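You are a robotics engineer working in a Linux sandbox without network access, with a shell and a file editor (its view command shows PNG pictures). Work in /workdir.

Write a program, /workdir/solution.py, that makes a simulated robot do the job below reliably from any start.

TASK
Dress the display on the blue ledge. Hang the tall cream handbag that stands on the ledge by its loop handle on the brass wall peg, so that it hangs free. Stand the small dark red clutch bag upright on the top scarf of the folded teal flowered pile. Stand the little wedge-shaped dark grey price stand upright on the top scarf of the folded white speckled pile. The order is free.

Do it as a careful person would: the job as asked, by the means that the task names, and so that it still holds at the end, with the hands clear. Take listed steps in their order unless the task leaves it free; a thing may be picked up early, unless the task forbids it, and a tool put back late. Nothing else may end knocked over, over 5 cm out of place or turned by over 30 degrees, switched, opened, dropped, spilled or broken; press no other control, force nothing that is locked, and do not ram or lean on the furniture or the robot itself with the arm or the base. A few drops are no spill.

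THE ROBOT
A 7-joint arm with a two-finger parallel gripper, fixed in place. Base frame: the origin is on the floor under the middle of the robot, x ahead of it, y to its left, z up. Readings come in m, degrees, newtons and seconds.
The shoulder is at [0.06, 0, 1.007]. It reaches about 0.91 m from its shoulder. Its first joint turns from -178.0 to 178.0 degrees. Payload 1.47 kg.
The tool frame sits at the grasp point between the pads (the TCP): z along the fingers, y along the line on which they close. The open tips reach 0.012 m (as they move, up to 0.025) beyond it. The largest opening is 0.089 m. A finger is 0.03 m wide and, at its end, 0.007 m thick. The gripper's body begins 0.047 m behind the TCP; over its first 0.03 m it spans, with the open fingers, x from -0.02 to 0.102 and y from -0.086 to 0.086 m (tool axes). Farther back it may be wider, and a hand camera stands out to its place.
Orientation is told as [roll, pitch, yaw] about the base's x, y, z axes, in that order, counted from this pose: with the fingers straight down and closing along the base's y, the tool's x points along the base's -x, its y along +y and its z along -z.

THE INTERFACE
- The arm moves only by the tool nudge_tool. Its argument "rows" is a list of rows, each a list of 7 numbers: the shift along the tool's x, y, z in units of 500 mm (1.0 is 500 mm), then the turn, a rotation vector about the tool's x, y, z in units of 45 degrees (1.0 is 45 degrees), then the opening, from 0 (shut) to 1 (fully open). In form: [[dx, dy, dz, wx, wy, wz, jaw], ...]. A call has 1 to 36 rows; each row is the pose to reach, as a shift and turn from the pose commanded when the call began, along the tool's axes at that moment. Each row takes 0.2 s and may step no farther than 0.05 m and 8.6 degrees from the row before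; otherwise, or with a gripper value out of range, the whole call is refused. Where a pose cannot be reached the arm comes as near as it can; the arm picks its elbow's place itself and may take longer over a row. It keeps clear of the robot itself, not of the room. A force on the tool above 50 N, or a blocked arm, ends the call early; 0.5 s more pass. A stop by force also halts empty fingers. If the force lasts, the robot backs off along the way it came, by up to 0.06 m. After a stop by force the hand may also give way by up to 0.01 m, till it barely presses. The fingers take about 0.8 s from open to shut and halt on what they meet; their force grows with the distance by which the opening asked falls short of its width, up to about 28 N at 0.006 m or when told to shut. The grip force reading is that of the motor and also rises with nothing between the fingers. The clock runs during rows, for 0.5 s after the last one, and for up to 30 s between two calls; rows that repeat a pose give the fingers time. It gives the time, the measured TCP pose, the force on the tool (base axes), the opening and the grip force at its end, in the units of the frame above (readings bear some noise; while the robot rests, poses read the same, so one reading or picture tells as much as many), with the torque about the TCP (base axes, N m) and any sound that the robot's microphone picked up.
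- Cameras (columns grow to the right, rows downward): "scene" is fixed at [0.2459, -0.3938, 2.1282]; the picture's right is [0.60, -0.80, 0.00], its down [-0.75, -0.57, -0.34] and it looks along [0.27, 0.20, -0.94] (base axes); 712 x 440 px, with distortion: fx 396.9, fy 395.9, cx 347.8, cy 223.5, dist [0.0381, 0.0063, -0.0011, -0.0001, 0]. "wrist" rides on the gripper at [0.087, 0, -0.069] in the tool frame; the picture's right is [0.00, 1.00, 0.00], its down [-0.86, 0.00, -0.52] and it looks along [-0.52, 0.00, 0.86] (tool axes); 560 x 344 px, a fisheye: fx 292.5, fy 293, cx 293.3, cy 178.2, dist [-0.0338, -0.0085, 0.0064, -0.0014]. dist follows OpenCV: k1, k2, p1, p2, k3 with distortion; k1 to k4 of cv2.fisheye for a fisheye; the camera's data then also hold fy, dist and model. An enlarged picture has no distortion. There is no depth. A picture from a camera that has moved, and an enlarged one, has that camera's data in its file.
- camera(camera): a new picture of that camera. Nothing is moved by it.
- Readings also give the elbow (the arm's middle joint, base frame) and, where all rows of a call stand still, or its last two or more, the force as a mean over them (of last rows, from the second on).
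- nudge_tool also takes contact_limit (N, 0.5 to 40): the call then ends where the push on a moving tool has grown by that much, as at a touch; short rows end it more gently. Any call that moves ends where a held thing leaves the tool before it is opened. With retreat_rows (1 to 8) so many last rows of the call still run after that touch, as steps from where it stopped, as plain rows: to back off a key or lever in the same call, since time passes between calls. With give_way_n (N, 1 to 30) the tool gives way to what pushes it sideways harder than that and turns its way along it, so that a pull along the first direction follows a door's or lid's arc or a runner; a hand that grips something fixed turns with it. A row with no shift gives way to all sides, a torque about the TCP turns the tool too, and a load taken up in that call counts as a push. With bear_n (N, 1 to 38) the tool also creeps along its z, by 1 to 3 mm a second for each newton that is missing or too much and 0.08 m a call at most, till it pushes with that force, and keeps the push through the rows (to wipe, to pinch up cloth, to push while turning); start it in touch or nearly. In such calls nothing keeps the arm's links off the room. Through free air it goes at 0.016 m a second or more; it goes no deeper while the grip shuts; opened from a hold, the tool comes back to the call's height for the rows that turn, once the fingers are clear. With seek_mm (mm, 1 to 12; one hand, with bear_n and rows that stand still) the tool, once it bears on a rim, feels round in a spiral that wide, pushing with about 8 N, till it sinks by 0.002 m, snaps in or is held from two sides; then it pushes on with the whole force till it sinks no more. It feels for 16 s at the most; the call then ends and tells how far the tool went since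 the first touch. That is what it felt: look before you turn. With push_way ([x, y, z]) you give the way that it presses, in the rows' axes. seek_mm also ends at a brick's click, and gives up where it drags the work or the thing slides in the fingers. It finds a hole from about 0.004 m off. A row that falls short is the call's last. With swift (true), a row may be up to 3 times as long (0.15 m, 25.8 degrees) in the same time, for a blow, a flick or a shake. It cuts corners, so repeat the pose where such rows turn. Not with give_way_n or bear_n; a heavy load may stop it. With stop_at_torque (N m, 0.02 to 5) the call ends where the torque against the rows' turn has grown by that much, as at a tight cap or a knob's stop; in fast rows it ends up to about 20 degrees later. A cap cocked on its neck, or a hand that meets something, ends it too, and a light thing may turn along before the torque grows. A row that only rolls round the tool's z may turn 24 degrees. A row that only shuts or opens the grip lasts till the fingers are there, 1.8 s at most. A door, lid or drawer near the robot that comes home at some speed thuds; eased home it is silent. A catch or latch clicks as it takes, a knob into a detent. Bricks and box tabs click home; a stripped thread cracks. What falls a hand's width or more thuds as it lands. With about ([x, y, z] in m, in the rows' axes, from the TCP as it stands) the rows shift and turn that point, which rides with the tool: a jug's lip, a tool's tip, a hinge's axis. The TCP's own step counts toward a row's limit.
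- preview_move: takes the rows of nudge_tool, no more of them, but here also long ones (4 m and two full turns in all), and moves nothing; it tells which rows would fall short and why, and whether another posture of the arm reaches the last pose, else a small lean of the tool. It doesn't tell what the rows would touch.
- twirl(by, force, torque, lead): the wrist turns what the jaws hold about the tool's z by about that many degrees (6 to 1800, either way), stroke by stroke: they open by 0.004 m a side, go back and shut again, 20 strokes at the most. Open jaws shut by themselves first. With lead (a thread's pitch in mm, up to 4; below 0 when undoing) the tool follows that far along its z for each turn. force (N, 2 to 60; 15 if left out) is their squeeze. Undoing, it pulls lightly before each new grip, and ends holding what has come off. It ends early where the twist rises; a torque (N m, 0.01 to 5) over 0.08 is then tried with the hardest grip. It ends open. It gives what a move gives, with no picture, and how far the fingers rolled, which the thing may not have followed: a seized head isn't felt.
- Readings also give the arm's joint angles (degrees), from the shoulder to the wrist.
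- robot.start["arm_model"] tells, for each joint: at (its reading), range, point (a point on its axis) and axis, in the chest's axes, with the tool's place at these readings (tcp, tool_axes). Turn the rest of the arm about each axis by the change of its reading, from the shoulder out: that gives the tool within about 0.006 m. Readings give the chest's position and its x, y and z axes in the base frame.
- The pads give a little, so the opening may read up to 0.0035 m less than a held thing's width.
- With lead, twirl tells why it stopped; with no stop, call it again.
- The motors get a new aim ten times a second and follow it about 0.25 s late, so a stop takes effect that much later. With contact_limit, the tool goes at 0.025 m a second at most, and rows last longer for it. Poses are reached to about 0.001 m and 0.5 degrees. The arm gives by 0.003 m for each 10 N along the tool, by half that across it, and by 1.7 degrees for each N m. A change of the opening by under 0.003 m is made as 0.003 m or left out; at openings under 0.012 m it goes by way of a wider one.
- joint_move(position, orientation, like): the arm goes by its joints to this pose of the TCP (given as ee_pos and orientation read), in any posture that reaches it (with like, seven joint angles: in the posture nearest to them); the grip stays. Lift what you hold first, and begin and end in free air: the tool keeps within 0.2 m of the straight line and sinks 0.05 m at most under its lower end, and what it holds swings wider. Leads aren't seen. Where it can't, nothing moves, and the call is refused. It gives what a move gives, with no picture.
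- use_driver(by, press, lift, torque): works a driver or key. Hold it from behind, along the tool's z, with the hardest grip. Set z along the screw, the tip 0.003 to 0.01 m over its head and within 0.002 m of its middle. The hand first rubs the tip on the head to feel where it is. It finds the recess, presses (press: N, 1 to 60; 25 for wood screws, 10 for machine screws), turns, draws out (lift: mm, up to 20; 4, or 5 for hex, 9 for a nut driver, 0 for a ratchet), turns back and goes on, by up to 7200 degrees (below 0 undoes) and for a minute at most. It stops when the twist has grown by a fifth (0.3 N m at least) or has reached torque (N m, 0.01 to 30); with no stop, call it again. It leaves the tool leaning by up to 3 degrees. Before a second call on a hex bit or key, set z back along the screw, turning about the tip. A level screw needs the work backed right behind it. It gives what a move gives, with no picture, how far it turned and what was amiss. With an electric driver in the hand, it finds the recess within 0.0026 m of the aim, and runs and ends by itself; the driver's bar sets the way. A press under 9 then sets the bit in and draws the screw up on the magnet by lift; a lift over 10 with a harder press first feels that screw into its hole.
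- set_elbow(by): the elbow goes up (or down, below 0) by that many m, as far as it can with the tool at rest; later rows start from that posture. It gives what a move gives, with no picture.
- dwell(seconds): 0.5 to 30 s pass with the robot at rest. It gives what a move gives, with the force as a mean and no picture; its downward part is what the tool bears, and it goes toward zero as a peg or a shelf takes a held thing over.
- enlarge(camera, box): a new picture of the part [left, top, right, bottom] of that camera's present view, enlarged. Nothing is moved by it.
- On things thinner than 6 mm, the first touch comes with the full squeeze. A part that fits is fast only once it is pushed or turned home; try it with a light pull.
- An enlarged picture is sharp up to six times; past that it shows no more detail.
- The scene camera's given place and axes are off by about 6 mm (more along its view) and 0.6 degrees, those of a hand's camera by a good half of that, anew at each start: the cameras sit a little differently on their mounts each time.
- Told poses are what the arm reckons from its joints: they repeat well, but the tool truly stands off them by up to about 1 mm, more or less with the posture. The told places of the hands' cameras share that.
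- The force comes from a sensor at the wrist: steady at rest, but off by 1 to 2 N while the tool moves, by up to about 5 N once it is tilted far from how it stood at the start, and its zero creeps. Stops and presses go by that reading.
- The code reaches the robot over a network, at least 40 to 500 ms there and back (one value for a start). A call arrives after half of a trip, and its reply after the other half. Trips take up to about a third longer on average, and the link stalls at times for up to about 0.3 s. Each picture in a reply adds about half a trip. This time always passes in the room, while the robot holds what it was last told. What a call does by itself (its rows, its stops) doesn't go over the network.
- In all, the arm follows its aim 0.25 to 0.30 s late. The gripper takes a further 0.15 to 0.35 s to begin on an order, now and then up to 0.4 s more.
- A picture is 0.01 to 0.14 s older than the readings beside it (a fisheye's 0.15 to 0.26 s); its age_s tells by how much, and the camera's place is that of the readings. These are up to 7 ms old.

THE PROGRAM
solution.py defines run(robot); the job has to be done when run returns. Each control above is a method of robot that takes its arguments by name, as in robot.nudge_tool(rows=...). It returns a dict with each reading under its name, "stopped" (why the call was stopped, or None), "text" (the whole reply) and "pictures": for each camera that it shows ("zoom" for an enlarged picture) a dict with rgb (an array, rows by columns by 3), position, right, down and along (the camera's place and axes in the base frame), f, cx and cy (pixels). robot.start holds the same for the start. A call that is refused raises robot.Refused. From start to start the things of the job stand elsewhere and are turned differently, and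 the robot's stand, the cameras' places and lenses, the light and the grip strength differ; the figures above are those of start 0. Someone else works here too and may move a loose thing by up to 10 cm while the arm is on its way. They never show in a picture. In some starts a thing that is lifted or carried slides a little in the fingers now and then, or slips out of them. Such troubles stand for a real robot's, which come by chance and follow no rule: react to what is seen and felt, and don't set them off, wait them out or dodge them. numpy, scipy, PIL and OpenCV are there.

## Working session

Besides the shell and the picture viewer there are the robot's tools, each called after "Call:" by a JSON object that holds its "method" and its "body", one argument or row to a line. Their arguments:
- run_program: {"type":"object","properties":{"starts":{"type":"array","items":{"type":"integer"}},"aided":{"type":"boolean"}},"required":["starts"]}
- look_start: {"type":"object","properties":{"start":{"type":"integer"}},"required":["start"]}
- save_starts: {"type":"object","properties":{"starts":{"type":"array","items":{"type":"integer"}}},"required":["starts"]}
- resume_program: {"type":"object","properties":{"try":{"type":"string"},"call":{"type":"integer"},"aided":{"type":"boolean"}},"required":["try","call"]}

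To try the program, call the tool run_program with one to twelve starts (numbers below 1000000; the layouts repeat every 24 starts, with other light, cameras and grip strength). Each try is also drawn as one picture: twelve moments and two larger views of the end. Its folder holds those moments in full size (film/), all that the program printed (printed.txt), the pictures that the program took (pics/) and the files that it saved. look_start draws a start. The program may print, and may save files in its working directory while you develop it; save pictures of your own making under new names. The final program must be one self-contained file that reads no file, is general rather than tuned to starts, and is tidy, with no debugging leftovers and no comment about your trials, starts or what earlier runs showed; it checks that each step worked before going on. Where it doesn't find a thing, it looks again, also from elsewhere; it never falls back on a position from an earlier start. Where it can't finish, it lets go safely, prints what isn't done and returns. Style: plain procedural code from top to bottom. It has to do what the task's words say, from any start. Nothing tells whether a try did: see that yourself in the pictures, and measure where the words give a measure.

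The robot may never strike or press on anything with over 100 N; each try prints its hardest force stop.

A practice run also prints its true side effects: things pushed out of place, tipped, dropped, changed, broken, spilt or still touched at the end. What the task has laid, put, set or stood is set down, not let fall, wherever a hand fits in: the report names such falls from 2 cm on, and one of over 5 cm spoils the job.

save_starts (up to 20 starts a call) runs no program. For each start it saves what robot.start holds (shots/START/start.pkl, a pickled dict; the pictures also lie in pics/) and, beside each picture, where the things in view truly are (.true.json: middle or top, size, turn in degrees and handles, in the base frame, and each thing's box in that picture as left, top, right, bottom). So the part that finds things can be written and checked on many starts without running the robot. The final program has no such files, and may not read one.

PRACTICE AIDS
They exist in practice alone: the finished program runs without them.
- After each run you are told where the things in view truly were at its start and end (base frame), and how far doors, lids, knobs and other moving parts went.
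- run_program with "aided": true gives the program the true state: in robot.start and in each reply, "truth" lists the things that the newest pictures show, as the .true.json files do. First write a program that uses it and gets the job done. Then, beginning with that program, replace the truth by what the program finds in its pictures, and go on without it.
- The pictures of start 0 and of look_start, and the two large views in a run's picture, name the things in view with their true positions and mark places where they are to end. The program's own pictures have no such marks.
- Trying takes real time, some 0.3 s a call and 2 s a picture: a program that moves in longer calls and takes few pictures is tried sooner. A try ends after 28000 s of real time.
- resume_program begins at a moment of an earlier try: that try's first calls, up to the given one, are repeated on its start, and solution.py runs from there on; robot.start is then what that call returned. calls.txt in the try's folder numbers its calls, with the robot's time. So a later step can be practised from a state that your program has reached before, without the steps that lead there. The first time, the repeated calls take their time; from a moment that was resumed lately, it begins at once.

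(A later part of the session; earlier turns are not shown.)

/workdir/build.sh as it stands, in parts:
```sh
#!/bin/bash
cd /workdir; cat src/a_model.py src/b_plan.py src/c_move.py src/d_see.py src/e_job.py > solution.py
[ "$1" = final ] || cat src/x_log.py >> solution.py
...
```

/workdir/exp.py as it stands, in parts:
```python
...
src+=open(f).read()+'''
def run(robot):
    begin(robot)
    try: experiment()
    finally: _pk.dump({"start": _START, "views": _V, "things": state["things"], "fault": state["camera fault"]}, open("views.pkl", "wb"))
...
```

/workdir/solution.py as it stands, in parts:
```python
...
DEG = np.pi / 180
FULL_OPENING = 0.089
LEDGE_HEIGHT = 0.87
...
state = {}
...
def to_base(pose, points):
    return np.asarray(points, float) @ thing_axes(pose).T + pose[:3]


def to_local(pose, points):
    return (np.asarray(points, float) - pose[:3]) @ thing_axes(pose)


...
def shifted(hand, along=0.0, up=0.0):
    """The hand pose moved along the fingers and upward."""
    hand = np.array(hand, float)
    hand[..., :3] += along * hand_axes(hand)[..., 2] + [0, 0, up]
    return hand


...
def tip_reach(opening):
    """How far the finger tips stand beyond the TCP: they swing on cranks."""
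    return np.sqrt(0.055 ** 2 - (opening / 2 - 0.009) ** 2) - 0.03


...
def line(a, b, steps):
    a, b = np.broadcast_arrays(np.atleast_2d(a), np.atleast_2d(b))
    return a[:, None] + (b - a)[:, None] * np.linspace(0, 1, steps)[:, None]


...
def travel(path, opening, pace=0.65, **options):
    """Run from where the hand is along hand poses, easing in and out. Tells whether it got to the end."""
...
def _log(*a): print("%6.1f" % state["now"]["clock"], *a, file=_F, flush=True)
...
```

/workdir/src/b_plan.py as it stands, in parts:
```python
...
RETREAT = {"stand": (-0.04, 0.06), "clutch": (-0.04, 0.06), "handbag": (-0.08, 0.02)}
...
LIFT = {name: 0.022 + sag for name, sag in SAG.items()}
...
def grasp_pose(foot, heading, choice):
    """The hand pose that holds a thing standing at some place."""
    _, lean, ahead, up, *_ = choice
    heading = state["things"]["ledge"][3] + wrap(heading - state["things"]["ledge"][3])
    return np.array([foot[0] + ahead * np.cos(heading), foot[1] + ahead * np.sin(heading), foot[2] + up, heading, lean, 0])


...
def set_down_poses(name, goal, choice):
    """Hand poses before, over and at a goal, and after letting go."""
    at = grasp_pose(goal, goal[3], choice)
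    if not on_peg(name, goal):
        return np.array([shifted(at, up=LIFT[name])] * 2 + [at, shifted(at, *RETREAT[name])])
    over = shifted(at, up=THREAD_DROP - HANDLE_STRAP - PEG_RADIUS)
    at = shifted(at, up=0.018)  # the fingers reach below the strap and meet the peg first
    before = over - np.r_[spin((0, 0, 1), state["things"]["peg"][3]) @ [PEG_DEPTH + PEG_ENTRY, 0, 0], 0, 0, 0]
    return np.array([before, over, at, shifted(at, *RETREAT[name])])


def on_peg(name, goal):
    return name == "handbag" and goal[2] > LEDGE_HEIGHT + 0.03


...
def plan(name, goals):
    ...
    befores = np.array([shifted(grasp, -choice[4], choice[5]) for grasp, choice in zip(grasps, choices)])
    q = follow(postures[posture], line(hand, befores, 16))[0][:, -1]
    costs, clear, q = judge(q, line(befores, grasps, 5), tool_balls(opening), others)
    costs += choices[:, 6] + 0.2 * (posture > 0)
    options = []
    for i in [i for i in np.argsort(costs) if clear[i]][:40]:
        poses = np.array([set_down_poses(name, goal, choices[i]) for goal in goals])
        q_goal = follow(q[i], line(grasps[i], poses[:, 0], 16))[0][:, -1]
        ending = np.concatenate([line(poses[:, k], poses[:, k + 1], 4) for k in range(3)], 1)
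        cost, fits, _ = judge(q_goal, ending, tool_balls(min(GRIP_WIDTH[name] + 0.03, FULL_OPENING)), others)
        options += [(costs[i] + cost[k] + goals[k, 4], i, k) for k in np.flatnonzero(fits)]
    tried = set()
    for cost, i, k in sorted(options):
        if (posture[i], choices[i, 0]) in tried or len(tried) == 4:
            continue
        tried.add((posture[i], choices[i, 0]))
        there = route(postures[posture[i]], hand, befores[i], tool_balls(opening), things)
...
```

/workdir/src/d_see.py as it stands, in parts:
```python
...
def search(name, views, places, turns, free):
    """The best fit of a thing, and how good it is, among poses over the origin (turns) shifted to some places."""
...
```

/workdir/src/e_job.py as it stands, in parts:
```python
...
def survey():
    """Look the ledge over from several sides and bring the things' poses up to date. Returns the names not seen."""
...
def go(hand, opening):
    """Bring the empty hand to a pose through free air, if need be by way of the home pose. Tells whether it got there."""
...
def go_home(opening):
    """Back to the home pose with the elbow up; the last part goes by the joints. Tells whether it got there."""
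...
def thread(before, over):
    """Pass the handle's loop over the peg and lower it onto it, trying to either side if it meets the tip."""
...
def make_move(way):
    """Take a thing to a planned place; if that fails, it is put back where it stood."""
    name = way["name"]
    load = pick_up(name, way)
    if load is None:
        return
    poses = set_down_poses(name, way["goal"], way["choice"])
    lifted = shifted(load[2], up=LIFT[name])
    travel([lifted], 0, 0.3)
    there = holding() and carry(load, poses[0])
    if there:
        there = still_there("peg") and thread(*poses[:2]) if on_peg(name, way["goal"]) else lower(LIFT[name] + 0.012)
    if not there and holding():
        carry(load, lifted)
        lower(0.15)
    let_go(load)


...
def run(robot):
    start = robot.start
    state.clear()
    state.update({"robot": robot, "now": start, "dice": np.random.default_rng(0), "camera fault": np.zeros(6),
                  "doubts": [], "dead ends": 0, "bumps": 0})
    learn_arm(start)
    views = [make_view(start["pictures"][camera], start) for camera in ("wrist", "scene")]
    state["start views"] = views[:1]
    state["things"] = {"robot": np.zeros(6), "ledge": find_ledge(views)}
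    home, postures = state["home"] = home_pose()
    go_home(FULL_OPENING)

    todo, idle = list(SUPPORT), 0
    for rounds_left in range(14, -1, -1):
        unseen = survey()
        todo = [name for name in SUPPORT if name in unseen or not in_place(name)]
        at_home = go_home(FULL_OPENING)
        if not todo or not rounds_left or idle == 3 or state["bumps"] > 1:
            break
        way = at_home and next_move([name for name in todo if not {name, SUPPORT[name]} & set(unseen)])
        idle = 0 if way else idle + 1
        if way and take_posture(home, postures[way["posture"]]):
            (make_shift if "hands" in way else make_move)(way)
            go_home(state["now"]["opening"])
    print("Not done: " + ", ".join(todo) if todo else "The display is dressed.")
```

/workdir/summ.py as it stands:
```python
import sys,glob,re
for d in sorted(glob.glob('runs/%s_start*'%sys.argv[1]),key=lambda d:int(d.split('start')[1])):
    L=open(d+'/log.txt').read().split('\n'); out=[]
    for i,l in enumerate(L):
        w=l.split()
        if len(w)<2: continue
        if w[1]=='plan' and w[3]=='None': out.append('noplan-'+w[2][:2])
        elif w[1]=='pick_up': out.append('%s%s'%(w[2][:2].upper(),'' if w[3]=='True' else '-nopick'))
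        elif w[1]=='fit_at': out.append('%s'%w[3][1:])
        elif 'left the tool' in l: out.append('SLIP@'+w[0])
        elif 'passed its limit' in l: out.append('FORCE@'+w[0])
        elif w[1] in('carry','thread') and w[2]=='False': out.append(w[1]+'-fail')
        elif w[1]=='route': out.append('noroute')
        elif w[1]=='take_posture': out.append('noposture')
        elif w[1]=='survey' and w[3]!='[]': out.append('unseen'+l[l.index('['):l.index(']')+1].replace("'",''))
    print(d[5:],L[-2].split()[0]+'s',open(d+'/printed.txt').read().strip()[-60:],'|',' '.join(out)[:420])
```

Call:
{"method": "run_program", "body": {
  "starts": [300,301,302,303,304,305,306,307,308,309,310,311]
}}

```text
start 300: the program ran to its end; ended at 501 s after 153 calls; force stops 0; side effects: none; picture: runs/042_start300/film.png
truly, at the start (base frame, m): handbag middle [0.552, 0.215, 1.048], turned -111.0 degrees; brass scarf peg top [0.76, 0.1, 1.28], turned 0.0 degrees; price stand middle [0.692, -0.183, 0.886], turned -57.0 degrees; folded scarf middle [0.53, -0.555, 0.885], turned -2.0 degrees; clutch bag middle [0.559, -0.015, 0.92], turned -158.0 degrees; folded scarf middle [0.511, -0.41, 0.905], turned 4.0 degrees
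truly, at the end (base frame, m): handbag middle [0.75, 0.1, 1.122], turned -90.0 degrees; brass scarf peg top [0.76, 0.1, 1.28], turned 0.0 degrees; price stand middle [0.531, -0.557, 0.906], turned -142.0 degrees; folded scarf middle [0.53, -0.555, 0.885], turned -2.0 degrees; clutch bag middle [0.516, -0.41, 0.96], turned -178.0 degrees; folded scarf middle [0.511, -0.41, 0.905], turned 4.0 degrees; silk scarf middle [0.598, -0.339, 1.039], its own corners [[0.545, -0.358, 0.956], [0.645, -0.356, 0.954], [0.651, -0.32, 0.958], [0.551, -0.322, 0.957]], 14% lying open; tote bag middle [0.63, -0.3, 1.664], turned -49.0 degrees
The display is dressed.

start 301: the program ran to its end; ended at 598 s after 170 calls; force stops 0; side effects: bag on the floor; picture: runs/042_start301/film.png
truly, at the start (base frame, m): handbag middle [0.526, 0.114, 1.048], turned -111.0 degrees; brass scarf peg top [0.76, 0.05, 1.28], turned 0.0 degrees; price stand middle [0.728, -0.161, 0.886], turned 6.0 degrees; folded scarf middle [0.53, -0.605, 0.885], turned -2.0 degrees; clutch bag middle [0.54, -0.09, 0.92], turned 0.0 degrees; folded scarf middle [0.511, -0.46, 0.905], turned 4.0 degrees
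truly, at the end (base frame, m): handbag middle [0.03, 0.329, 0.051], turned 63.0 degrees; brass scarf peg top [0.76, 0.05, 1.28], turned 0.0 degrees; price stand middle [0.528, -0.605, 0.906], turned 38.0 degrees; folded scarf middle [0.53, -0.605, 0.885], turned -2.0 degrees; clutch bag middle [0.508, -0.467, 0.96], turned 2.0 degrees; folded scarf middle [0.511, -0.46, 0.905], turned 4.0 degrees; silk scarf middle [0.598, -0.389, 1.039], its own corners [[0.545, -0.408, 0.956], [0.645, -0.406, 0.954], [0.651, -0.37, 0.958], [0.551, -0.372, 0.957]], 14% lying open
Not done: handbag

start 302: the program ran to its end; ended at 353 s after 109 calls; force stops 0; side effects: none; picture: runs/042_start302/film.png
truly, at the start (base frame, m): handbag middle [0.503, 0.148, 1.048], turned 128.0 degrees; brass scarf peg top [0.71, 0.05, 1.28], turned 0.0 degrees; price stand middle [0.732, -0.173, 0.886], turned -38.0 degrees; folded scarf middle [0.48, -0.605, 0.885], turned -2.0 degrees; clutch bag middle [0.497, -0.054, 0.92], turned 1.0 degrees; folded scarf middle [0.461, -0.46, 0.905], turned 4.0 degrees
truly, at the end (base frame, m): handbag middle [0.699, 0.05, 1.122], turned 90.0 degrees; brass scarf peg top [0.71, 0.05, 1.28], turned 0.0 degrees; price stand middle [0.479, -0.607, 0.906], turned -127.0 degrees; folded scarf middle [0.48, -0.605, 0.885], turned -2.0 degrees; clutch bag middle [0.458, -0.468, 0.96], turned 2.0 degrees; folded scarf middle [0.461, -0.46, 0.905], turned 4.0 degrees; silk scarf middle [0.548, -0.389, 1.039], its own corners [[0.495, -0.408, 0.956], [0.595, -0.406, 0.954], [0.601, -0.37, 0.958], [0.501, -0.372, 0.957]], 14% lying open; tote bag middle [0.58, -0.35, 1.664], turned -49.0 degrees
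The display is dressed.

start 303: the program ran to its end; ended at 330 s after 109 calls; force stops 0; side effects: none; picture: runs/042_start303/film.png
truly, at the start (base frame, m): handbag middle [0.533, 0.184, 1.048], turned -96.0 degrees; brass scarf peg top [0.81, 0.1, 1.28], turned 0.0 degrees; price stand middle [0.771, -0.185, 0.886], turned 33.0 degrees; folded scarf middle [0.58, -0.555, 0.885], turned -2.0 degrees; clutch bag middle [0.649, -0.042, 0.92], turned 7.0 degrees; folded scarf middle [0.561, -0.41, 0.905], turned 4.0 degrees
truly, at the end (base frame, m): handbag middle [0.795, 0.1, 1.122], turned -90.0 degrees; brass scarf peg top [0.81, 0.1, 1.28], turned 0.0 degrees; price stand middle [0.579, -0.561, 0.906], turned 37.0 degrees; folded scarf middle [0.58, -0.555, 0.885], turned -2.0 degrees; clutch bag middle [0.559, -0.419, 0.96], turned 3.0 degrees; folded scarf middle [0.561, -0.41, 0.905], turned 4.0 degrees; silk scarf middle [0.648, -0.339, 1.039], its own corners [[0.595, -0.358, 0.956], [0.695, -0.356, 0.954], [0.701, -0.32, 0.958], [0.601, -0.322, 0.957]], 14% lying open
The display is dressed.

start 304: the program ran to its end; ended at 437 s after 139 calls; force stops 0; side effects: none; picture: runs/042_start304/film.png
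truly, at the start (base frame, m): handbag middle [0.501, -0.033, 1.048], turned 9.0 degrees; brass scarf peg top [0.76, 0.0, 1.28], turned 0.0 degrees; price stand middle [0.739, -0.265, 0.886], turned -140.0 degrees; folded scarf middle [0.53, -0.655, 0.885], turned -2.0 degrees; clutch bag middle [0.54, -0.14, 0.92], turned 0.0 degrees; folded scarf middle [0.511, -0.51, 0.905], turned 4.0 degrees
truly, at the end (base frame, m): handbag middle [0.689, 0.0, 1.122], turned 90.0 degrees; brass scarf peg top [0.76, 0.0, 1.28], turned 0.0 degrees; price stand middle [0.532, -0.659, 0.906], turned -143.0 degrees; folded scarf middle [0.53, -0.655, 0.885], turned -2.0 degrees; clutch bag middle [0.517, -0.503, 0.96], turned -173.0 degrees; folded scarf middle [0.511, -0.51, 0.905], turned 4.0 degrees
The display is dressed.

start 305: the program ran to its end; ended at 966 s after 311 calls; force stops 0; side effects: none; picture: runs/042_start305/film.png
truly, at the start (base frame, m): handbag middle [0.612, 0.135, 1.048], turned -71.0 degrees; brass scarf peg top [0.76, 0.05, 1.28], turned 0.0 degrees; price stand middle [0.793, -0.211, 0.886], turned -120.0 degrees; folded scarf middle [0.53, -0.605, 0.885], turned -2.0 degrees; clutch bag middle [0.544, -0.068, 0.92], turned 151.0 degrees; folded scarf middle [0.511, -0.46, 0.905], turned 4.0 degrees
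truly, at the end (base frame, m): handbag middle [0.749, 0.05, 1.122], turned -90.0 degrees; brass scarf peg top [0.76, 0.05, 1.28], turned 0.0 degrees; price stand middle [0.533, -0.606, 0.906], turned -143.0 degrees; folded scarf middle [0.53, -0.605, 0.885], turned -2.0 degrees; clutch bag middle [0.517, -0.456, 0.96], turned -178.0 degrees; folded scarf middle [0.511, -0.46, 0.905], turned 4.0 degrees; silk scarf middle [0.598, -0.389, 1.039], its own corners [[0.545, -0.408, 0.956], [0.645, -0.406, 0.954], [0.651, -0.37, 0.958], [0.551, -0.372, 0.957]], 14% lying open
The display is dressed.

start 306: the program ran to its end; ended at 408 s after 124 calls; force stops 0; side effects: none; picture: runs/042_start306/film.png
truly, at the start (base frame, m): handbag middle [0.47, 0.167, 1.048], turned 101.0 degrees; brass scarf peg top [0.76, 0.05, 1.28], turned 0.0 degrees; price stand middle [0.729, -0.175, 0.886], turned 154.0 degrees; folded scarf middle [0.53, -0.605, 0.885], turned -2.0 degrees; clutch bag middle [0.54, -0.09, 0.92], turned 0.0 degrees; folded scarf middle [0.511, -0.46, 0.905], turned 4.0 degrees
truly, at the end (base frame, m): handbag middle [0.745, 0.05, 1.122], turned 90.0 degrees; brass scarf peg top [0.76, 0.05, 1.28], turned 0.0 degrees; price stand middle [0.53, -0.605, 0.906], turned 39.0 degrees; folded scarf middle [0.53, -0.605, 0.885], turned -2.0 degrees; clutch bag middle [0.509, -0.468, 0.96], turned 2.0 degrees; folded scarf middle [0.511, -0.46, 0.905], turned 4.0 degrees; silk scarf middle [0.598, -0.389, 1.039], its own corners [[0.545, -0.408, 0.956], [0.645, -0.406, 0.954], [0.651, -0.37, 0.958], [0.551, -0.372, 0.957]], 14% lying open
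The display is dressed.

start 307: the program ran to its end; ended at 475 s after 143 calls; force stops 0; side effects: none; picture: runs/042_start307/film.png
truly, at the start (base frame, m): handbag middle [0.61, 0.108, 1.048], turned 172.0 degrees; brass scarf peg top [0.81, 0.1, 1.28], turned 0.0 degrees; price stand middle [0.829, -0.114, 0.886], turned -159.0 degrees; folded scarf middle [0.58, -0.555, 0.885], turned -2.0 degrees; clutch bag middle [0.59, -0.04, 0.92], turned 0.0 degrees; folded scarf middle [0.561, -0.41, 0.905], turned 4.0 degrees
truly, at the end (base frame, m): handbag middle [0.797, 0.1, 1.122], turned -90.0 degrees; brass scarf peg top [0.81, 0.1, 1.28], turned 0.0 degrees; price stand middle [0.577, -0.556, 0.906], turned -143.0 degrees; folded scarf middle [0.58, -0.555, 0.885], turned -2.0 degrees; clutch bag middle [0.555, -0.417, 0.96], turned 1.0 degrees; folded scarf middle [0.561, -0.41, 0.905], turned 4.0 degrees; silk scarf middle [0.648, -0.339, 1.039], its own corners [[0.595, -0.358, 0.956], [0.695, -0.356, 0.954], [0.701, -0.32, 0.958], [0.601, -0.322, 0.957]], 14% lying open
The display is dressed.

start 308: the program ran to its end; ended at 661 s after 212 calls; force stops 0; side effects: none; picture: runs/042_start308/film.png
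truly, at the start (base frame, m): handbag middle [0.583, 0.101, 1.048], turned 78.0 degrees; brass scarf peg top [0.81, 0.05, 1.28], turned 0.0 degrees; price stand middle [0.745, -0.143, 0.886], turned -128.0 degrees; folded scarf middle [0.58, -0.605, 0.885], turned -2.0 degrees; clutch bag middle [0.59, -0.09, 0.92], turned 0.0 degrees; folded scarf middle [0.561, -0.46, 0.905], turned 4.0 degrees
truly, at the end (base frame, m): handbag middle [0.796, 0.05, 1.122], turned 90.0 degrees; brass scarf peg top [0.81, 0.05, 1.28], turned 0.0 degrees; price stand middle [0.581, -0.608, 0.906], turned -143.0 degrees; folded scarf middle [0.58, -0.605, 0.885], turned -2.0 degrees; clutch bag middle [0.565, -0.457, 0.96], turned -176.0 degrees; folded scarf middle [0.561, -0.46, 0.905], turned 4.0 degrees
The display is dressed.

start 309: the program ran to its end; ended at 438 s after 132 calls; force stops 0; side effects: none; picture: runs/042_start309/film.png
truly, at the start (base frame, m): handbag middle [0.6, 0.118, 1.048], turned -150.0 degrees; brass scarf peg top [0.76, 0.05, 1.28], turned 0.0 degrees; price stand middle [0.72, -0.21, 0.886], turned 65.0 degrees; folded scarf middle [0.53, -0.605, 0.885], turned -2.0 degrees; clutch bag middle [0.526, -0.064, 0.92], turned -172.0 degrees; folded scarf middle [0.511, -0.46, 0.905], turned 4.0 degrees
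truly, at the end (base frame, m): handbag middle [0.745, 0.05, 1.122], turned -90.0 degrees; brass scarf peg top [0.76, 0.05, 1.28], turned 0.0 degrees; price stand middle [0.532, -0.608, 0.906], turned 37.0 degrees; folded scarf middle [0.53, -0.605, 0.885], turned -2.0 degrees; clutch bag middle [0.518, -0.46, 0.96], turned -179.0 degrees; folded scarf middle [0.511, -0.46, 0.905], turned 4.0 degrees; silk scarf middle [0.598, -0.389, 1.039], its own corners [[0.545, -0.408, 0.956], [0.645, -0.406, 0.954], [0.651, -0.37, 0.958], [0.551, -0.372, 0.957]], 14% lying open
The display is dressed.

start 310: the program ran to its end; ended at 434 s after 129 calls; force stops 0; side effects: none; picture: runs/042_start310/film.png
truly, at the start (base frame, m): handbag middle [0.597, 0.128, 1.048], turned -124.0 degrees; brass scarf peg top [0.76, 0.1, 1.28], turned 0.0 degrees; price stand middle [0.683, -0.081, 0.886], turned 58.0 degrees; folded scarf middle [0.53, -0.555, 0.885], turned -2.0 degrees; clutch bag middle [0.54, -0.04, 0.92], turned 0.0 degrees; folded scarf middle [0.511, -0.41, 0.905], turned 4.0 degrees
truly, at the end (base frame, m): handbag middle [0.749, 0.1, 1.122], turned -91.0 degrees; brass scarf peg top [0.76, 0.1, 1.28], turned 0.0 degrees; price stand middle [0.529, -0.557, 0.906], turned 38.0 degrees; folded scarf middle [0.53, -0.555, 0.885], turned -2.0 degrees; clutch bag middle [0.508, -0.417, 0.96], turned 2.0 degrees; folded scarf middle [0.511, -0.41, 0.905], turned 4.0 degrees; silk scarf middle [0.598, -0.339, 1.039], its own corners [[0.545, -0.358, 0.956], [0.645, -0.356, 0.954], [0.651, -0.32, 0.958], [0.551, -0.322, 0.957]], 14% lying open; tote bag middle [0.63, -0.3, 1.664], turned -49.0 degrees
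The display is dressed.

start 311: the program ran to its end; ended at 589 s after 182 calls; force stops 0; side effects: none; picture: runs/042_start311/film.png
truly, at the start (base frame, m): handbag middle [0.477, 0.085, 1.048], turned 41.0 degrees; brass scarf peg top [0.71, 0.05, 1.28], turned 0.0 degrees; price stand middle [0.694, -0.158, 0.886], turned -166.0 degrees; folded scarf middle [0.48, -0.605, 0.885], turned -2.0 degrees; clutch bag middle [0.541, -0.097, 0.92], turned 1.0 degrees; folded scarf middle [0.461, -0.46, 0.905], turned 4.0 degrees
truly, at the end (base frame, m): handbag middle [0.698, 0.05, 1.122], turned 90.0 degrees; brass scarf peg top [0.71, 0.05, 1.28], turned 0.0 degrees; price stand middle [0.483, -0.607, 0.906], turned -142.0 degrees; folded scarf middle [0.48, -0.605, 0.885], turned -2.0 degrees; clutch bag middle [0.458, -0.468, 0.96], turned 2.0 degrees; folded scarf middle [0.461, -0.46, 0.905], turned 4.0 degrees; silk scarf middle [0.548, -0.389, 1.039], its own corners [[0.495, -0.408, 0.956], [0.595, -0.406, 0.954], [0.601, -0.37, 0.958], [0.501, -0.372, 0.957]], 14% lying open; tote bag middle [0.58, -0.35, 1.664], turned -49.0 degrees
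The display is dressed.
```

```bash
cd /workdir && python3 summ.py 042; grep -v "search\|tag_shown" runs/042_start301/log.txt | sed -n '/plan handbag/,$p' | cut -c1-190 | head -70
```

```text
042_start300 483.9s The display is dressed. | .13 ST-nopick .82 .76 ST .59 .38 CL noroute SLIP@248.1 carry-fail .50 .36 CL .55 HA
042_start301 575.2s Not done: handbag | .86 .05 ST-nopick .77 .52 ST .66 .38 CL .29 HA SLIP@384.3 carry-fail unseen[handbag] unseen[handbag] unseen[handbag] unseen[handbag]
042_start302 342.7s The display is dressed. | .87 .74 ST .70 .49 CL .44 HA
042_start303 315.7s The display is dressed. | .85 .65 ST .52 .37 CL .36 HA
042_start304 424.3s The display is dressed. | noroute noroute noroute noroute .94 .80 ST SLIP@92.9 noroute noroute noroute noroute .88 .80 ST .50 .47 CL noroute noroute noroute noroute .43 HA thread-fail
042_start305 951.9s The display is dressed. | noroute noroute noroute noroute noroute noroute .31 ST-nopick .83 .46 ST-nopick .84 .46 ST .69 .47 CL .28 HA SLIP@508.0 carry-fail .19 HA-nopick .18 HA SLIP@656.8 carry-fail .28 HA SLIP@733.2 .20 HA SLIP@814.8 .20 HA
042_start306 396.7s The display is dressed. | noroute .83 .68 ST .11 CL-nopick .60 .38 CL .37 HA
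042_start307 463.6s The display is dressed. | noplan-st .62 .43 CL noplan-st noplan-st .29 noplan-st noplan-st noplan-st .80 .92 .84 ST .38 HA
042_start308 647.7s The display is dressed. | noroute noroute noroute noroute noplan-st .73 CL-nopick noplan-st .43 .39 CL SLIP@150.3 noplan-st noroute .47 .33 CL noroute noroute noroute .86 .63 ST .44 HA SLIP@444.7 .45 HA SLIP@519.1 .44 HA
042_start309 425.2s The display is dressed. | .77 .47 ST-nopick .73 .50 ST .60 .44 CL .78 HA noroute
042_start310 423.7s The display is dressed. | .67 .31 ST-nopick .65 .32 ST .69 .44 CL .47 HA
042_start311 579.6s The display is dressed. | .91 .74 ST .52 .36 CL SLIP@203.3 .53 .32 CL SLIP@293.6 carry-fail .55 .42 CL .59 HA
 361.5 plan handbag (0.322 -0.003 0.072|66 0 0) posture 2 turn 0 lean 85 up 0.01 heading 66 cost 1.3 
 368.8     nudge (0.005 -0.107 0.406|23 58 0) F [0.2, 1.4, -2.7] op 0.05 
 374.1     nudge (0.071 -0.022 0.374|69 85 -0) F [2.2, -0.1, -1.9] op 0.05 
 374.1 fit_at handbag 0.29 share 0.77 
 375.2     nudge (0.072 -0.021 0.373|69 85 -0) F [2.1, -0.1, -2.2] op 0.05 
 379.2     nudge (0.100 0.052 0.352|70 85 -0) F [2.4, 0.0, -1.7] op 0.05 
 381.1     nudge (0.099 0.052 0.352|70 85 -0) F [2.2, -0.5, -2.2] op 0.0082 
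 381.1 pick_up handbag True (0.102 0.058 0.000|69 0 0) op 0.0082 
 382.3     nudge (0.100 0.054 0.373|69 85 0) F [2.1, -0.1, -5.5] op 0.0082 
 384.3     nudge (0.161 0.024 0.410|68 85 0) F [2.1, -0.1, -2.1] op 0.0 stopped in row 7: the held thing left the tool; the commande
 385.3     nudge (0.161 0.024 0.410|68 85 0) F [2.1, 0.0, -2.2] op 0.0  heard: thud
 385.3 carry False op 0.0 
 386.6     nudge (0.161 0.024 0.410|68 85 0) F [1.9, -0.2, -2.2] op 0.0 
 388.9     nudge (0.130 -0.050 0.438|68 85 0) F [2.1, 0.1, -2.1] op 0.0 
 388.9 make_move end 
 430.4 survey unseen ['handbag'] stand(0.107 -0.660 0.020|38 0 0) clutch(0.087 -0.522 0.040|2 0 0) handbag(0.161 0.028 0.000|68 0 0) peg(0.257 -0.003 0.408|0 0 0) [12s]
 475.0 survey unseen ['handbag'] stand(0.107 -0.660 0.020|38 0 0) clutch(0.087 -0.522 0.040|3 0 0) handbag(0.161 0.028 0.000|68 0 0) peg(0.257 -0.003 0.408|0 0 0) [15s]
 525.2 survey unseen ['handbag'] stand(0.107 -0.660 0.020|38 0 0) clutch(0.087 -0.522 0.040|3 0 0) handbag(0.161 0.028 0.000|68 0 0) peg(0.257 -0.003 0.408|0 0 0) [15s]
 575.2 survey unseen ['handbag'] stand(0.108 -0.661 0.020|38 0 0) clutch(0.087 -0.522 0.040|3 0 0) handbag(0.161 0.028 0.000|68 0 0) peg(0.257 -0.003 0.408|0 0 0) [15s]
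```

View /workdir/runs/042_start301/film.png

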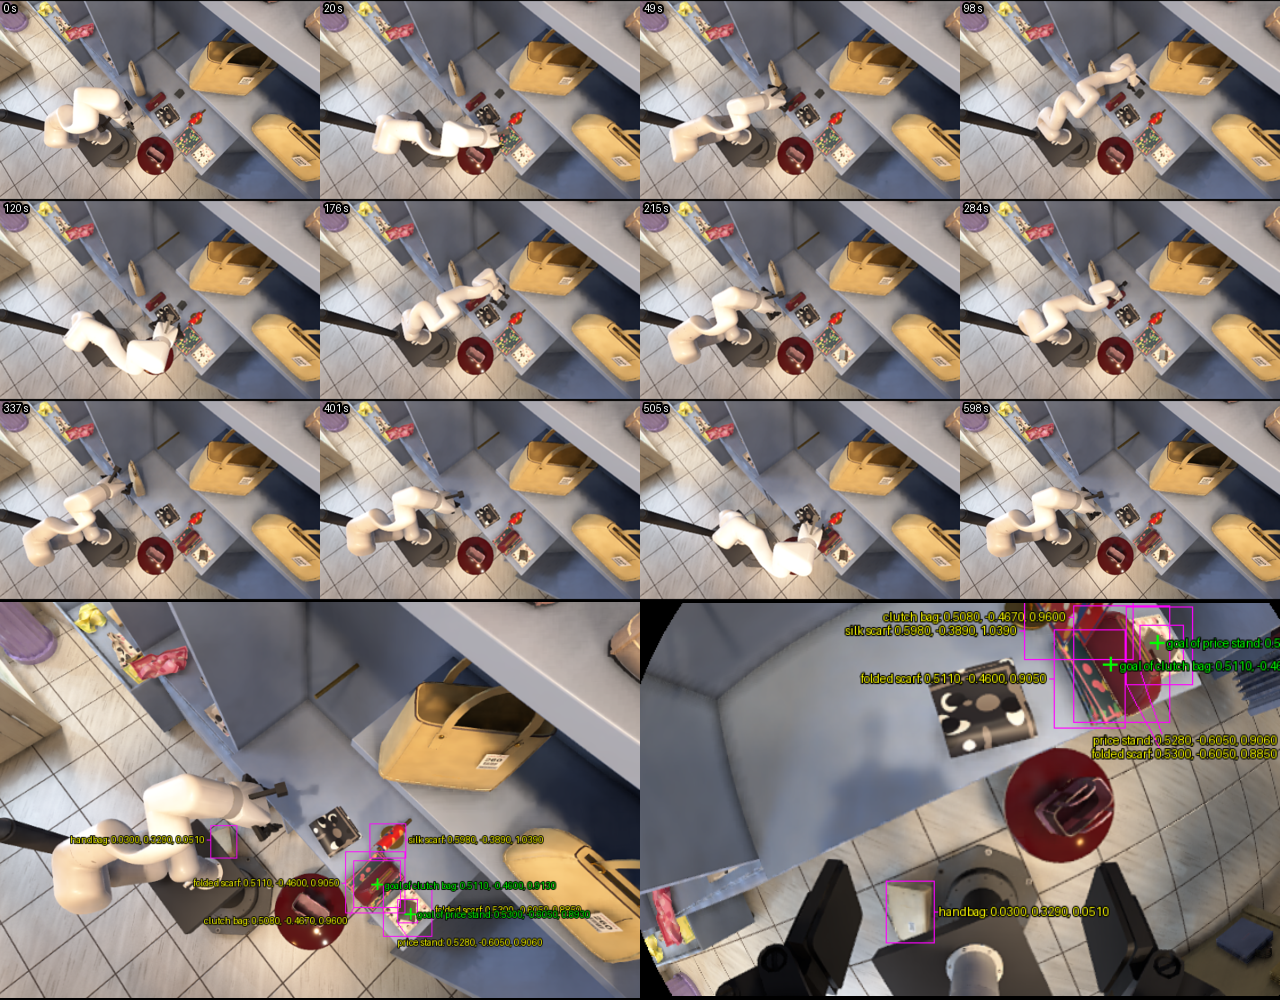

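```bash
cd /workdir && cat > slips.py <<'E'
import glob,re,sys
rows=[]
for d in sorted(glob.glob('runs/0[1-9]*_start*')):
    if int(d[5:8])<int(sys.argv[1]): continue
    try: L=open(d+'/log.txt').read().split('\n')
    except: continue
    name=None
    for i,l in enumerate(L):
        w=l.split()
        if len(w)>3 and w[1]=='pick_up' and w[3]=='True': name=w[2]; t0=float(w[0]); frm=re.search(r'\(.*?\)',l).group()
        if 'left the tool' in l and name:
            at=re.search(r'\(.*?\)',l).group()
            nxt=[m for m in L[i:] if ' survey ' in m]
            res=re.search(name+r'(\(.*?\))',nxt[0].split(']',1)[1]).group(1) if nxt else '?'
            if nxt and name in nxt[0].split(']')[0]: res='UNSEEN'
            rows.append((name,d[5:].replace('_start','/'),'%.1f'%(float(w[0])-t0),at,res)); name=None
for r in sorted(rows):
    if r[0] in sys.argv[2:]: print(*r)
E
python3 slips.py 10 handbag clutch; cat ex/hand1.py
```

```text
clutch 020/87 4.4 (0.179 -0.121 0.157|17 14 -0) (0.173 -0.125 0.000|12 0 0)
clutch 020/90 5.1 (0.167 -0.139 0.170|6 14 0) (0.152 -0.133 0.000|3 0 0)
clutch 029/105 5.5 (0.114 -0.120 0.138|-9 14 0) (0.114 -0.123 0.000|-3 0 0)
clutch 036/119 4.8 (0.149 -0.171 0.166|-2 14 0) (0.160 -0.111 0.037|-169 1 102)
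clutch 036/120 5.3 (0.155 -0.122 0.152|-7 14 0) (0.161 -0.099 0.000|-5 0 0)
clutch 042/300 9.7 (0.088 -0.131 0.156|11 14 0) (0.078 -0.124 0.000|-164 0 0)
clutch 042/308 1.7 (0.169 -0.087 0.139|179 14 0) (0.160 -0.086 0.000|-1 0 0)
clutch 042/311 1.9 (0.180 -0.141 0.140|1 14 0) (0.176 -0.147 0.000|-1 0 0)
clutch 042/311 6.0 (0.137 -0.193 0.166|-8 14 -0) (0.144 -0.172 0.000|-6 0 0)
handbag 016/80 7.3 (0.224 -0.000 0.454|66 75 0) UNSEEN
handbag 016/86 1.7 (0.134 0.049 0.373|111 95 0) (0.119 0.060 0.000|109 0 0)
handbag 016/86 4.7 (0.169 0.021 0.380|103 95 -0) (0.133 0.055 0.000|111 0 0)
handbag 020/95 9.9 (0.273 -0.009 0.449|72 85 0) (0.268 -0.004 0.074|92 0 0)
handbag 029/102 1.7 (0.074 0.092 0.373|53 85 -0) (0.072 0.089 0.000|54 0 0)
handbag 029/102 4.4 (0.199 0.013 0.438|64 85 -0) (0.158 0.007 0.000|61 0 0)
handbag 029/103 1.6 (0.093 0.047 0.373|125 95 0) (0.081 0.060 0.000|125 0 0)
handbag 029/105 1.7 (0.175 0.129 0.373|88 95 0) (0.176 0.143 0.000|92 0 0)
handbag 035/102 2.0 (0.074 0.094 0.374|52 85 -0) (0.084 0.092 0.000|52 0 0)
handbag 035/102 3.9 (0.175 0.032 0.422|67 85 0) (0.145 0.032 0.000|62 0 0)
handbag 035/107 1.3 (0.153 0.105 0.373|67 95 0) (0.158 0.112 0.000|67 0 0)
handbag 035/110 1.7 (0.140 0.093 0.373|127 95 -0) (0.152 0.108 0.000|133 0 0)
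handbag 035/111 5.2 (0.196 0.008 0.433|69 95 -0) (0.166 0.020 0.000|73 0 0)
handbag 035/112 1.3 (0.068 -0.037 0.375|9 75 -0) (0.074 -0.036 0.000|8 0 0)
handbag 036/120 1.3 (0.077 0.132 0.372|90 95 -0) (0.076 0.139 0.000|90 0 0)
handbag 036/124 8.5 (0.231 0.001 0.449|66 75 0) (0.235 0.052 0.043|-109 4 92)
handbag 036/136 5.5 (0.184 0.001 0.397|46 75 0) (0.155 0.003 0.000|45 0 0)
handbag 042/301 3.2 (0.161 0.024 0.410|68 85 0) UNSEEN
handbag 042/305 1.3 (0.204 0.070 0.373|89 95 0) (0.204 0.077 0.000|91 0 0)
handbag 042/305 1.4 (0.203 0.071 0.373|91 95 0) (0.197 0.082 0.000|95 0 0)
handbag 042/305 3.3 (0.215 0.034 0.386|82 95 -0) (0.204 0.076 0.000|89 0 0)
handbag 042/305 3.5 (0.210 0.030 0.386|83 95 -0) (0.195 0.082 0.000|91 0 0)
handbag 042/308 1.2 (0.110 0.052 0.373|78 95 -0) (0.111 0.060 0.000|78 0 0)
handbag 042/308 1.3 (0.110 0.055 0.373|78 95 0) (0.110 0.060 0.000|79 0 0)
def experiment():
    T=state["things"]; L=T["ledge"]
    for x,lean,tilt in ((0.11,90,20),(0.11,90,40),(0.11,90,60),(0.11,90,-20),(0.11,90,-40),(0.11,90,-60),(0.1,110,0),(0.115,110,0),(0.13,110,0),(0.15,110,0),(0.17,110,0)):
        for heading in (20,30,40,50):
            hand=np.r_[to_base(L,[x*np.cos(heading*DEG),0.07,0.13]),L[3]+heading*DEG,lean*DEG,tilt*DEG]
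            if route(joints_now(),hand_now(),hand,tool_balls(0.0),T): break
        ok=go(hand,0.0)
        if not ok: _log("cannot",x,lean); continue
        r=travel([shifted(hand,up=-0.11)],0.0,0.5,contact_limit=3)
        _log("probe",x,lean,heading,r,_p(hand_now()),state["now"]["ft_force"],state["now"]["moment"],(state["now"]["stopped"] or "")[:30])
        travel([hand],0.0,0.5)
```

```bash
cd /workdir && grep -v "search\|tag_shown" runs/042_start304/log.txt | sed -n '/plan handbag/,$p' | cut -c1-190 | head -40; ls runs/042_start304/pics | tail -8; echo; grep -v "search\|tag_shown\|nudge\|route" runs/042_start305/log.txt | cut -c1-170 | head -30
```

```text
 346.2 plan handbag (0.326 0.007 0.072|60 0 0) posture 1 turn 208 lean 85 up 0.06 heading 60 cost 3.5 
 356.5     nudge (0.073 -0.065 0.422|36 66 -0) F [-0.3, 0.3, 0.1] op 0.05 
 356.5 fit_at handbag 0.43 share 0.49 
 359.2     nudge (0.060 -0.042 0.413|36 85 0) F [-0.1, 0.3, 0.0] op 0.05 
 362.6     nudge (0.075 -0.030 0.350|36 85 -0) F [-0.3, 0.4, 0.3] op 0.05 
 364.6     nudge (0.075 -0.031 0.352|36 85 -0) F [-1.1, -0.1, 2.8] op 0.008 
 364.6 pick_up handbag True (0.081 -0.027 0.000|-172 0 0) op 0.008 
 366.0     nudge (0.078 -0.030 0.372|36 85 0) F [-0.4, 0.4, -3.3] op 0.008 
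 370.4     nudge (0.228 0.003 0.448|60 85 -0) F [-0.2, 0.0, -4.1] op 0.008 
 370.4 carry True op 0.008 
 371.8     nudge (0.228 0.003 0.448|60 85 0) F [-0.1, 0.0, -3.9] op 0.008 
 374.3     nudge (0.261 0.003 0.449|60 85 0) F [-0.5, 0.2, -0.5] op 0.0073 stopped in row 3: the force on the tool changed by as much a
 375.9     nudge (0.229 0.002 0.448|60 85 -0) F [-0.4, 0.4, -0.5] op 0.0 
 376.9     nudge (0.228 0.011 0.449|60 85 0) F [-0.3, 0.2, -0.6] op 0.0 
 376.9 thread False 
 378.1     nudge (0.228 0.010 0.448|60 85 0) F [-0.1, 0.0, -0.2] op 0.0 
 380.4     nudge (0.189 -0.059 0.475|60 85 0) F [-0.5, -0.1, -0.3] op 0.0 
 380.4 make_move end 
 424.3 survey unseen [] stand(0.112 -0.650 0.020|40 0 0) clutch(0.095 -0.496 0.040|-173 0 0) handbag(0.269 0.006 0.072|93 0 0) peg(0.261 0.007 0.408|0 0 0) [6s]
165_wrist.json
165_wrist.png
168_wrist.json
168_wrist.png
171_wrist.json
171_wrist.png
173_wrist.json
173_wrist.png

 108.1 survey unseen [] stand(0.371 -0.260 0.000|60 0 0) clutch(0.121 -0.119 0.000|150 0 0) handbag(0.190 0.083 0.000|111 0 0) peg(0.262 0.002 0.407|0 0 0) [21s]
 119.5 plan stand (0.108 -0.660 0.020|37 0 0) posture 0 turn -90 lean 40 up 0.02 heading -53 cost 0.5 
 128.5 fit_at stand 0.31 share 1.00 
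 128.5 pick_up stand False (0.371 -0.260 0.000|60 0 0) op 0.084 
 128.5 make_move end 
 194.7 survey unseen [] stand(0.289 -0.206 0.000|58 0 0) clutch(0.121 -0.119 0.000|151 0 0) handbag(0.191 0.085 0.000|111 0 0) peg(0.262 0.002 0.407|0 0 0) [10s]
 206.7 plan stand (0.108 -0.660 0.020|37 0 0) posture 0 turn -90 lean 20 up 0.02 heading -53 cost 0.2 
 216.7 fit_at stand 0.83 share 1.00 
 221.3 fit_at stand 0.46 share 0.83 
 223.5 pick_up stand False (0.289 -0.206 0.000|58 0 0) op 0.084 
 223.5 make_move end 
 293.1 survey unseen [] stand(0.288 -0.205 0.000|58 0 0) clutch(0.121 -0.118 0.000|151 0 0) handbag(0.191 0.085 0.000|111 0 0) peg(0.262 0.002 0.407|0 0 0) [10s]
 308.4 plan stand (0.110 -0.659 0.020|37 0 0) posture 0 turn -90 lean 20 up 0.02 heading -53 cost 0.2 
 316.8 fit_at stand 0.84 share 1.00 
 321.8 fit_at stand 0.46 share 0.83 
 324.1 pick_up stand True (0.288 -0.205 0.000|58 0 0) op 0.066 
 337.7 carry True op 0.066 
 339.9 lower True 
 344.1 make_move end 
 380.1 survey unseen [] stand(0.112 -0.658 0.020|39 0 0) clutch(0.121 -0.119 0.000|151 0 0) handbag(0.191 0.086 0.000|112 0 0) peg(0.262 0.002 0.407|0 0 0) [6s]
 393.6 plan clutch (0.093 -0.510 0.040|2 0 0) posture 0 turn 180 lean 14 up 0.07 heading 2 cost 0.4 
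 401.2 fit_at clutch 0.69 share 1.00 
 405.5 fit_at clutch 0.47 share 0.90 
 408.1 pick_up clutch True (0.121 -0.119 0.000|151 0 0) op 0.03 
 424.9 carry True op 0.028 
 427.6 lower True 
 431.6 make_move end 
 470.6 survey unseen [] stand(0.113 -0.657 0.020|37 0 0) clutch(0.094 -0.507 0.040|-178 0 0) handbag(0.191 0.085 0.000|112 0 0) peg(0.262 0.002 0.407|0 0 0) [6s]
 482.8 plan handbag (0.327 0.002 0.071|72 0 0) posture 2 turn -15 lean 95 up 0.01 heading 72 cost 2.0 
 498.0 fit_at handbag 0.28 share 0.66 
```

View /workdir/runs/042_start304/film.png

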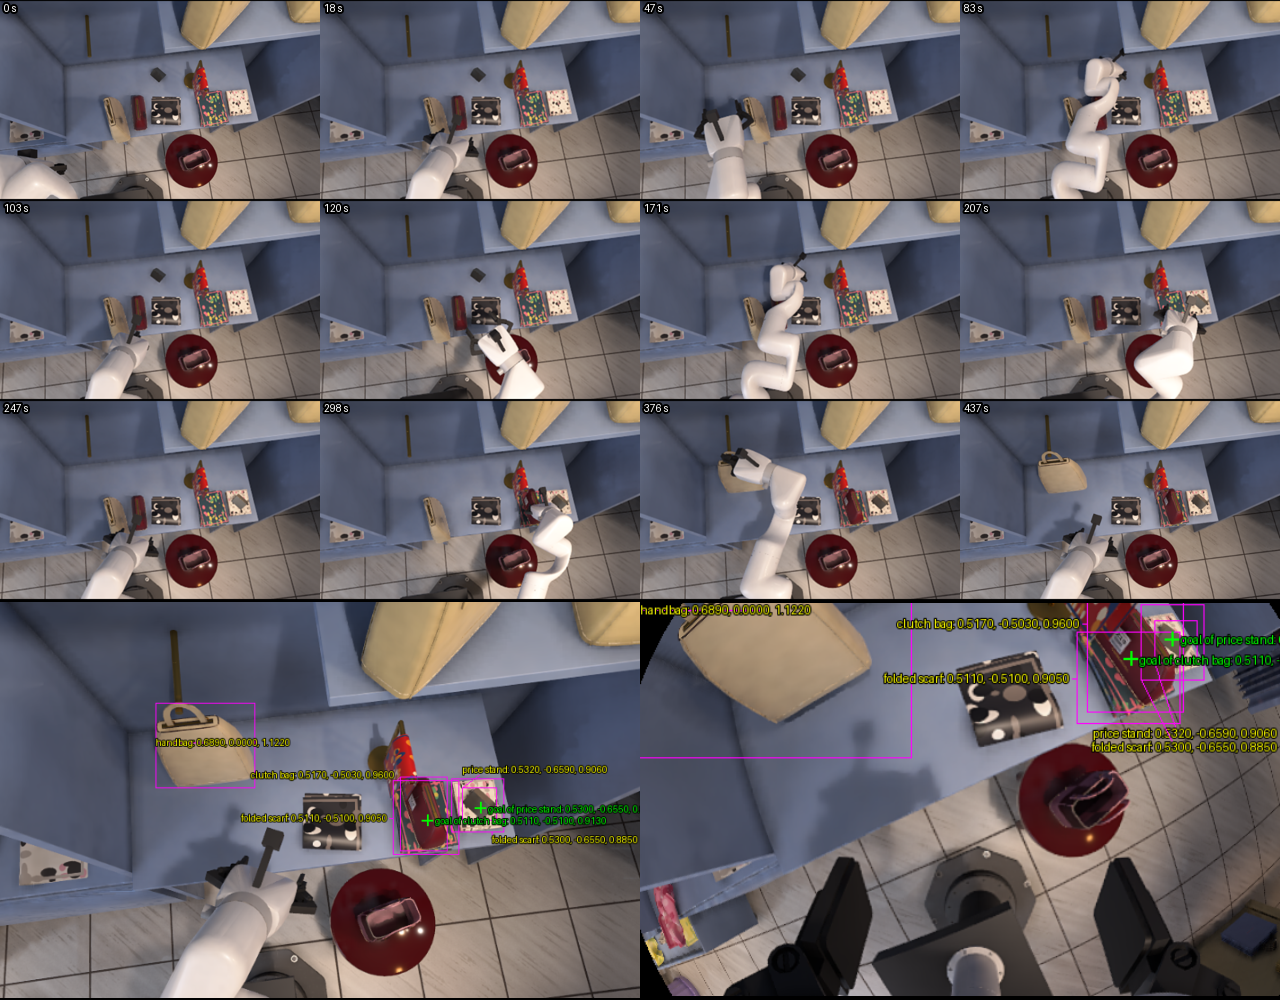

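```bash
cd /workdir && cp -r src src_v042 && python3 - <<'E'
def sub(f,a,b):
    s=open(f).read(); assert s.count(a)==1,(f,a,s.count(a)); open(f,'w').write(s.replace(a,b))
P='src/b_plan.py'; J='src/e_job.py'
sub(P,'''    """Hand poses before, over and at a goal, and after letting go."""
    at = grasp_pose(goal, goal[3], choice)
    if not on_peg(name, goal):
        return np.array([shifted(at, up=LIFT[name])] * 2 + [at, shifted(at, *RETREAT[name])])
''','''    """Hand poses at the end of the low carry, then before, over and at a goal, and after letting go."""
    at = grasp_pose(goal, goal[3], choice)
    if not on_peg(name, goal):
        return np.array([shifted(at, up=LIFT[name])] * 3 + [at, shifted(at, *RETREAT[name])])
''')
sub(P,'''    return np.array([before, over, at, shifted(at, *RETREAT[name])])
''','''    low = np.r_[before[:2], LEDGE_HEIGHT + choice[3] + LIFT[name], before[3:]]
    return np.array([low, before, over, at, shifted(at, *RETREAT[name])])
''')
sub(P,"line(poses[:, k], poses[:, k + 1], 4) for k in range(3)]","line(poses[:, k], poses[:, k + 1], 4) for k in range(4)]")
sub(J,"thread(*poses[:2])","thread(*poses[1:3])")
sub(J,'''def run(robot):
''','''def secure_handbag():
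    """If the handbag hangs at the very tip of the peg, push it farther on, with a finger tip on each leg of its handle."""
    peg, opening = state["things"]["peg"], 0.034
    depth = to_local(peg, state["things"]["handbag"][:3])[0]
    before, after = [np.r_[to_base(peg, [x - tip_reach(opening), 0, -0.002]), peg[3], 80 * DEG, 0] for x in (-0.05, 0.042)]
    if depth > 0.025 or not go(before, opening):
        return False
    travel([after], opening, contact_limit=8)
    travel([before], opening, 0.4)
    return True


def run(robot):
''')
sub(J,'''        at_home = go_home(FULL_OPENING)
''','''        if rounds_left and "handbag" not in todo and secure_handbag():
            continue
        at_home = go_home(FULL_OPENING)
''')
E
cat > ex/push1.py <<'E'
def experiment():
    state["verbose"]=True
    _log(secure_handbag()); state["verbose"]=False
    survey(); _log(secure_handbag()); go_home(FULL_OPENING)
E
tail -5 runs/042_start304/calls.txt; python3 exp.py 042_start304 ex/push1.py && python3 -m py_compile solution.py; cat tplan.py
```

```text
135 420.3 s nudge_tool
136 420.5 s camera
137 424.3 s nudge_tool
138 424.5 s camera
139 437.1 s nudge_tool
from tlog import *
def setup(s):
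    d,t=lib.load(s%24); T={k:np.r_[v,0,0] for k,v in lib.truth_of(t).items()}; state.clear(); learn_arm(d); state['now']=d
    state['dice']=np.random.default_rng(0); state['dead ends']=0; state['bumps']=0
    L=T['ledge']; T['peg']=np.r_[to_base(L,[0.257,0,0.408]),L[3:]]; T['rack']=np.r_[to_base(L,[0.26,-0.439,0]),L[3:]]; T['robot']=np.zeros(6)
    T['dark scarf']=np.r_[to_base(L,[0.111,-0.28,0]),L[3:]-[9*DEG,0,0]]; T['teal'][:3]=to_base(T['teal'],[0.005,0.003,0])
    state['things']=T
    if s<24: return ''
    rng=np.random.default_rng(s); n=['stand','clutch','handbag'][(s//24)%3]
    for _ in range(1000):
        a=rng.uniform(0,2*np.pi); p=T[n]+np.r_[rng.uniform(0.04,0.1)*np.array([np.cos(a),np.sin(a)]),0,rng.uniform(-0.3,0.3),0,0]
        b=np.reshape(BOXES[n][0],(3,2)); pts=grid(p,np.linspace(*b[0],9),np.linspace(*b[1],5),[0.003]); l=to_local(L,pts)
        if l[:,0].min()<0.005 or l[:,0].max()>0.415 or l[:,1].max()>0.222: continue
        if any((np.abs(to_local(T[o],pts)[:,:2])<np.array(BOXES[o][0][1:4:2])+0.01).all(1).any() for o in('stand','clutch','handbag','rack','teal','dark scarf') if o!=n): continue
        T[n]=p; return n+P(p)
if __name__=='__main__':
  for s in map(int,sys.argv[1:]):
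    m=setup(s); state['home']=home_pose(); todo=['stand','clutch','handbag']; out=[]
    t0=time.time()
    for _ in range(7):
        p=todo and next_move(todo)
        if not p: break
        n=p['name']; state['things'][n]=goal_pose(n,p['goal']); c=p.get('choice',[0,0])
        if in_place(n): todo.remove(n)
        out.append('%s%s p%d %d/%d c%.1f'%(n[:2],'' if in_place(n) else (' TOW' if 'hands' in p else ' ASIDE')+P(state['things'][n]),p['posture'],round(c[0]/DEG),round(c[1]/DEG),p['cost']))
    print(s,'FAIL %s'%todo if todo else 'ok',m,'%.0fs'%(time.time()-t0),' | '.join(out),flush=True)
```

Call:
{"method": "resume_program", "body": {
  "try": "042_start304",
  "call": 138,
  "aided": true
}}

```text
start 304: the program ran to its end; ended at 481 s after 19 calls; force stops 0; side effects: none; picture: runs/043_start304/film.png
truly, at the start (base frame, m): handbag middle [0.501, -0.033, 1.048], turned 9.0 degrees; brass scarf peg top [0.76, 0.0, 1.28], turned 0.0 degrees; price stand middle [0.739, -0.265, 0.886], turned -140.0 degrees; folded scarf middle [0.53, -0.655, 0.885], turned -2.0 degrees; clutch bag middle [0.54, -0.14, 0.92], turned 0.0 degrees; folded scarf middle [0.511, -0.51, 0.905], turned 4.0 degrees
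truly, at the end (base frame, m): handbag middle [0.732, 0.0, 1.122], turned 90.0 degrees; brass scarf peg top [0.76, 0.0, 1.28], turned 0.0 degrees; price stand middle [0.532, -0.659, 0.906], turned -143.0 degrees; folded scarf middle [0.53, -0.655, 0.885], turned -2.0 degrees; clutch bag middle [0.517, -0.503, 0.96], turned -173.0 degrees; folded scarf middle [0.511, -0.51, 0.905], turned 4.0 degrees
```

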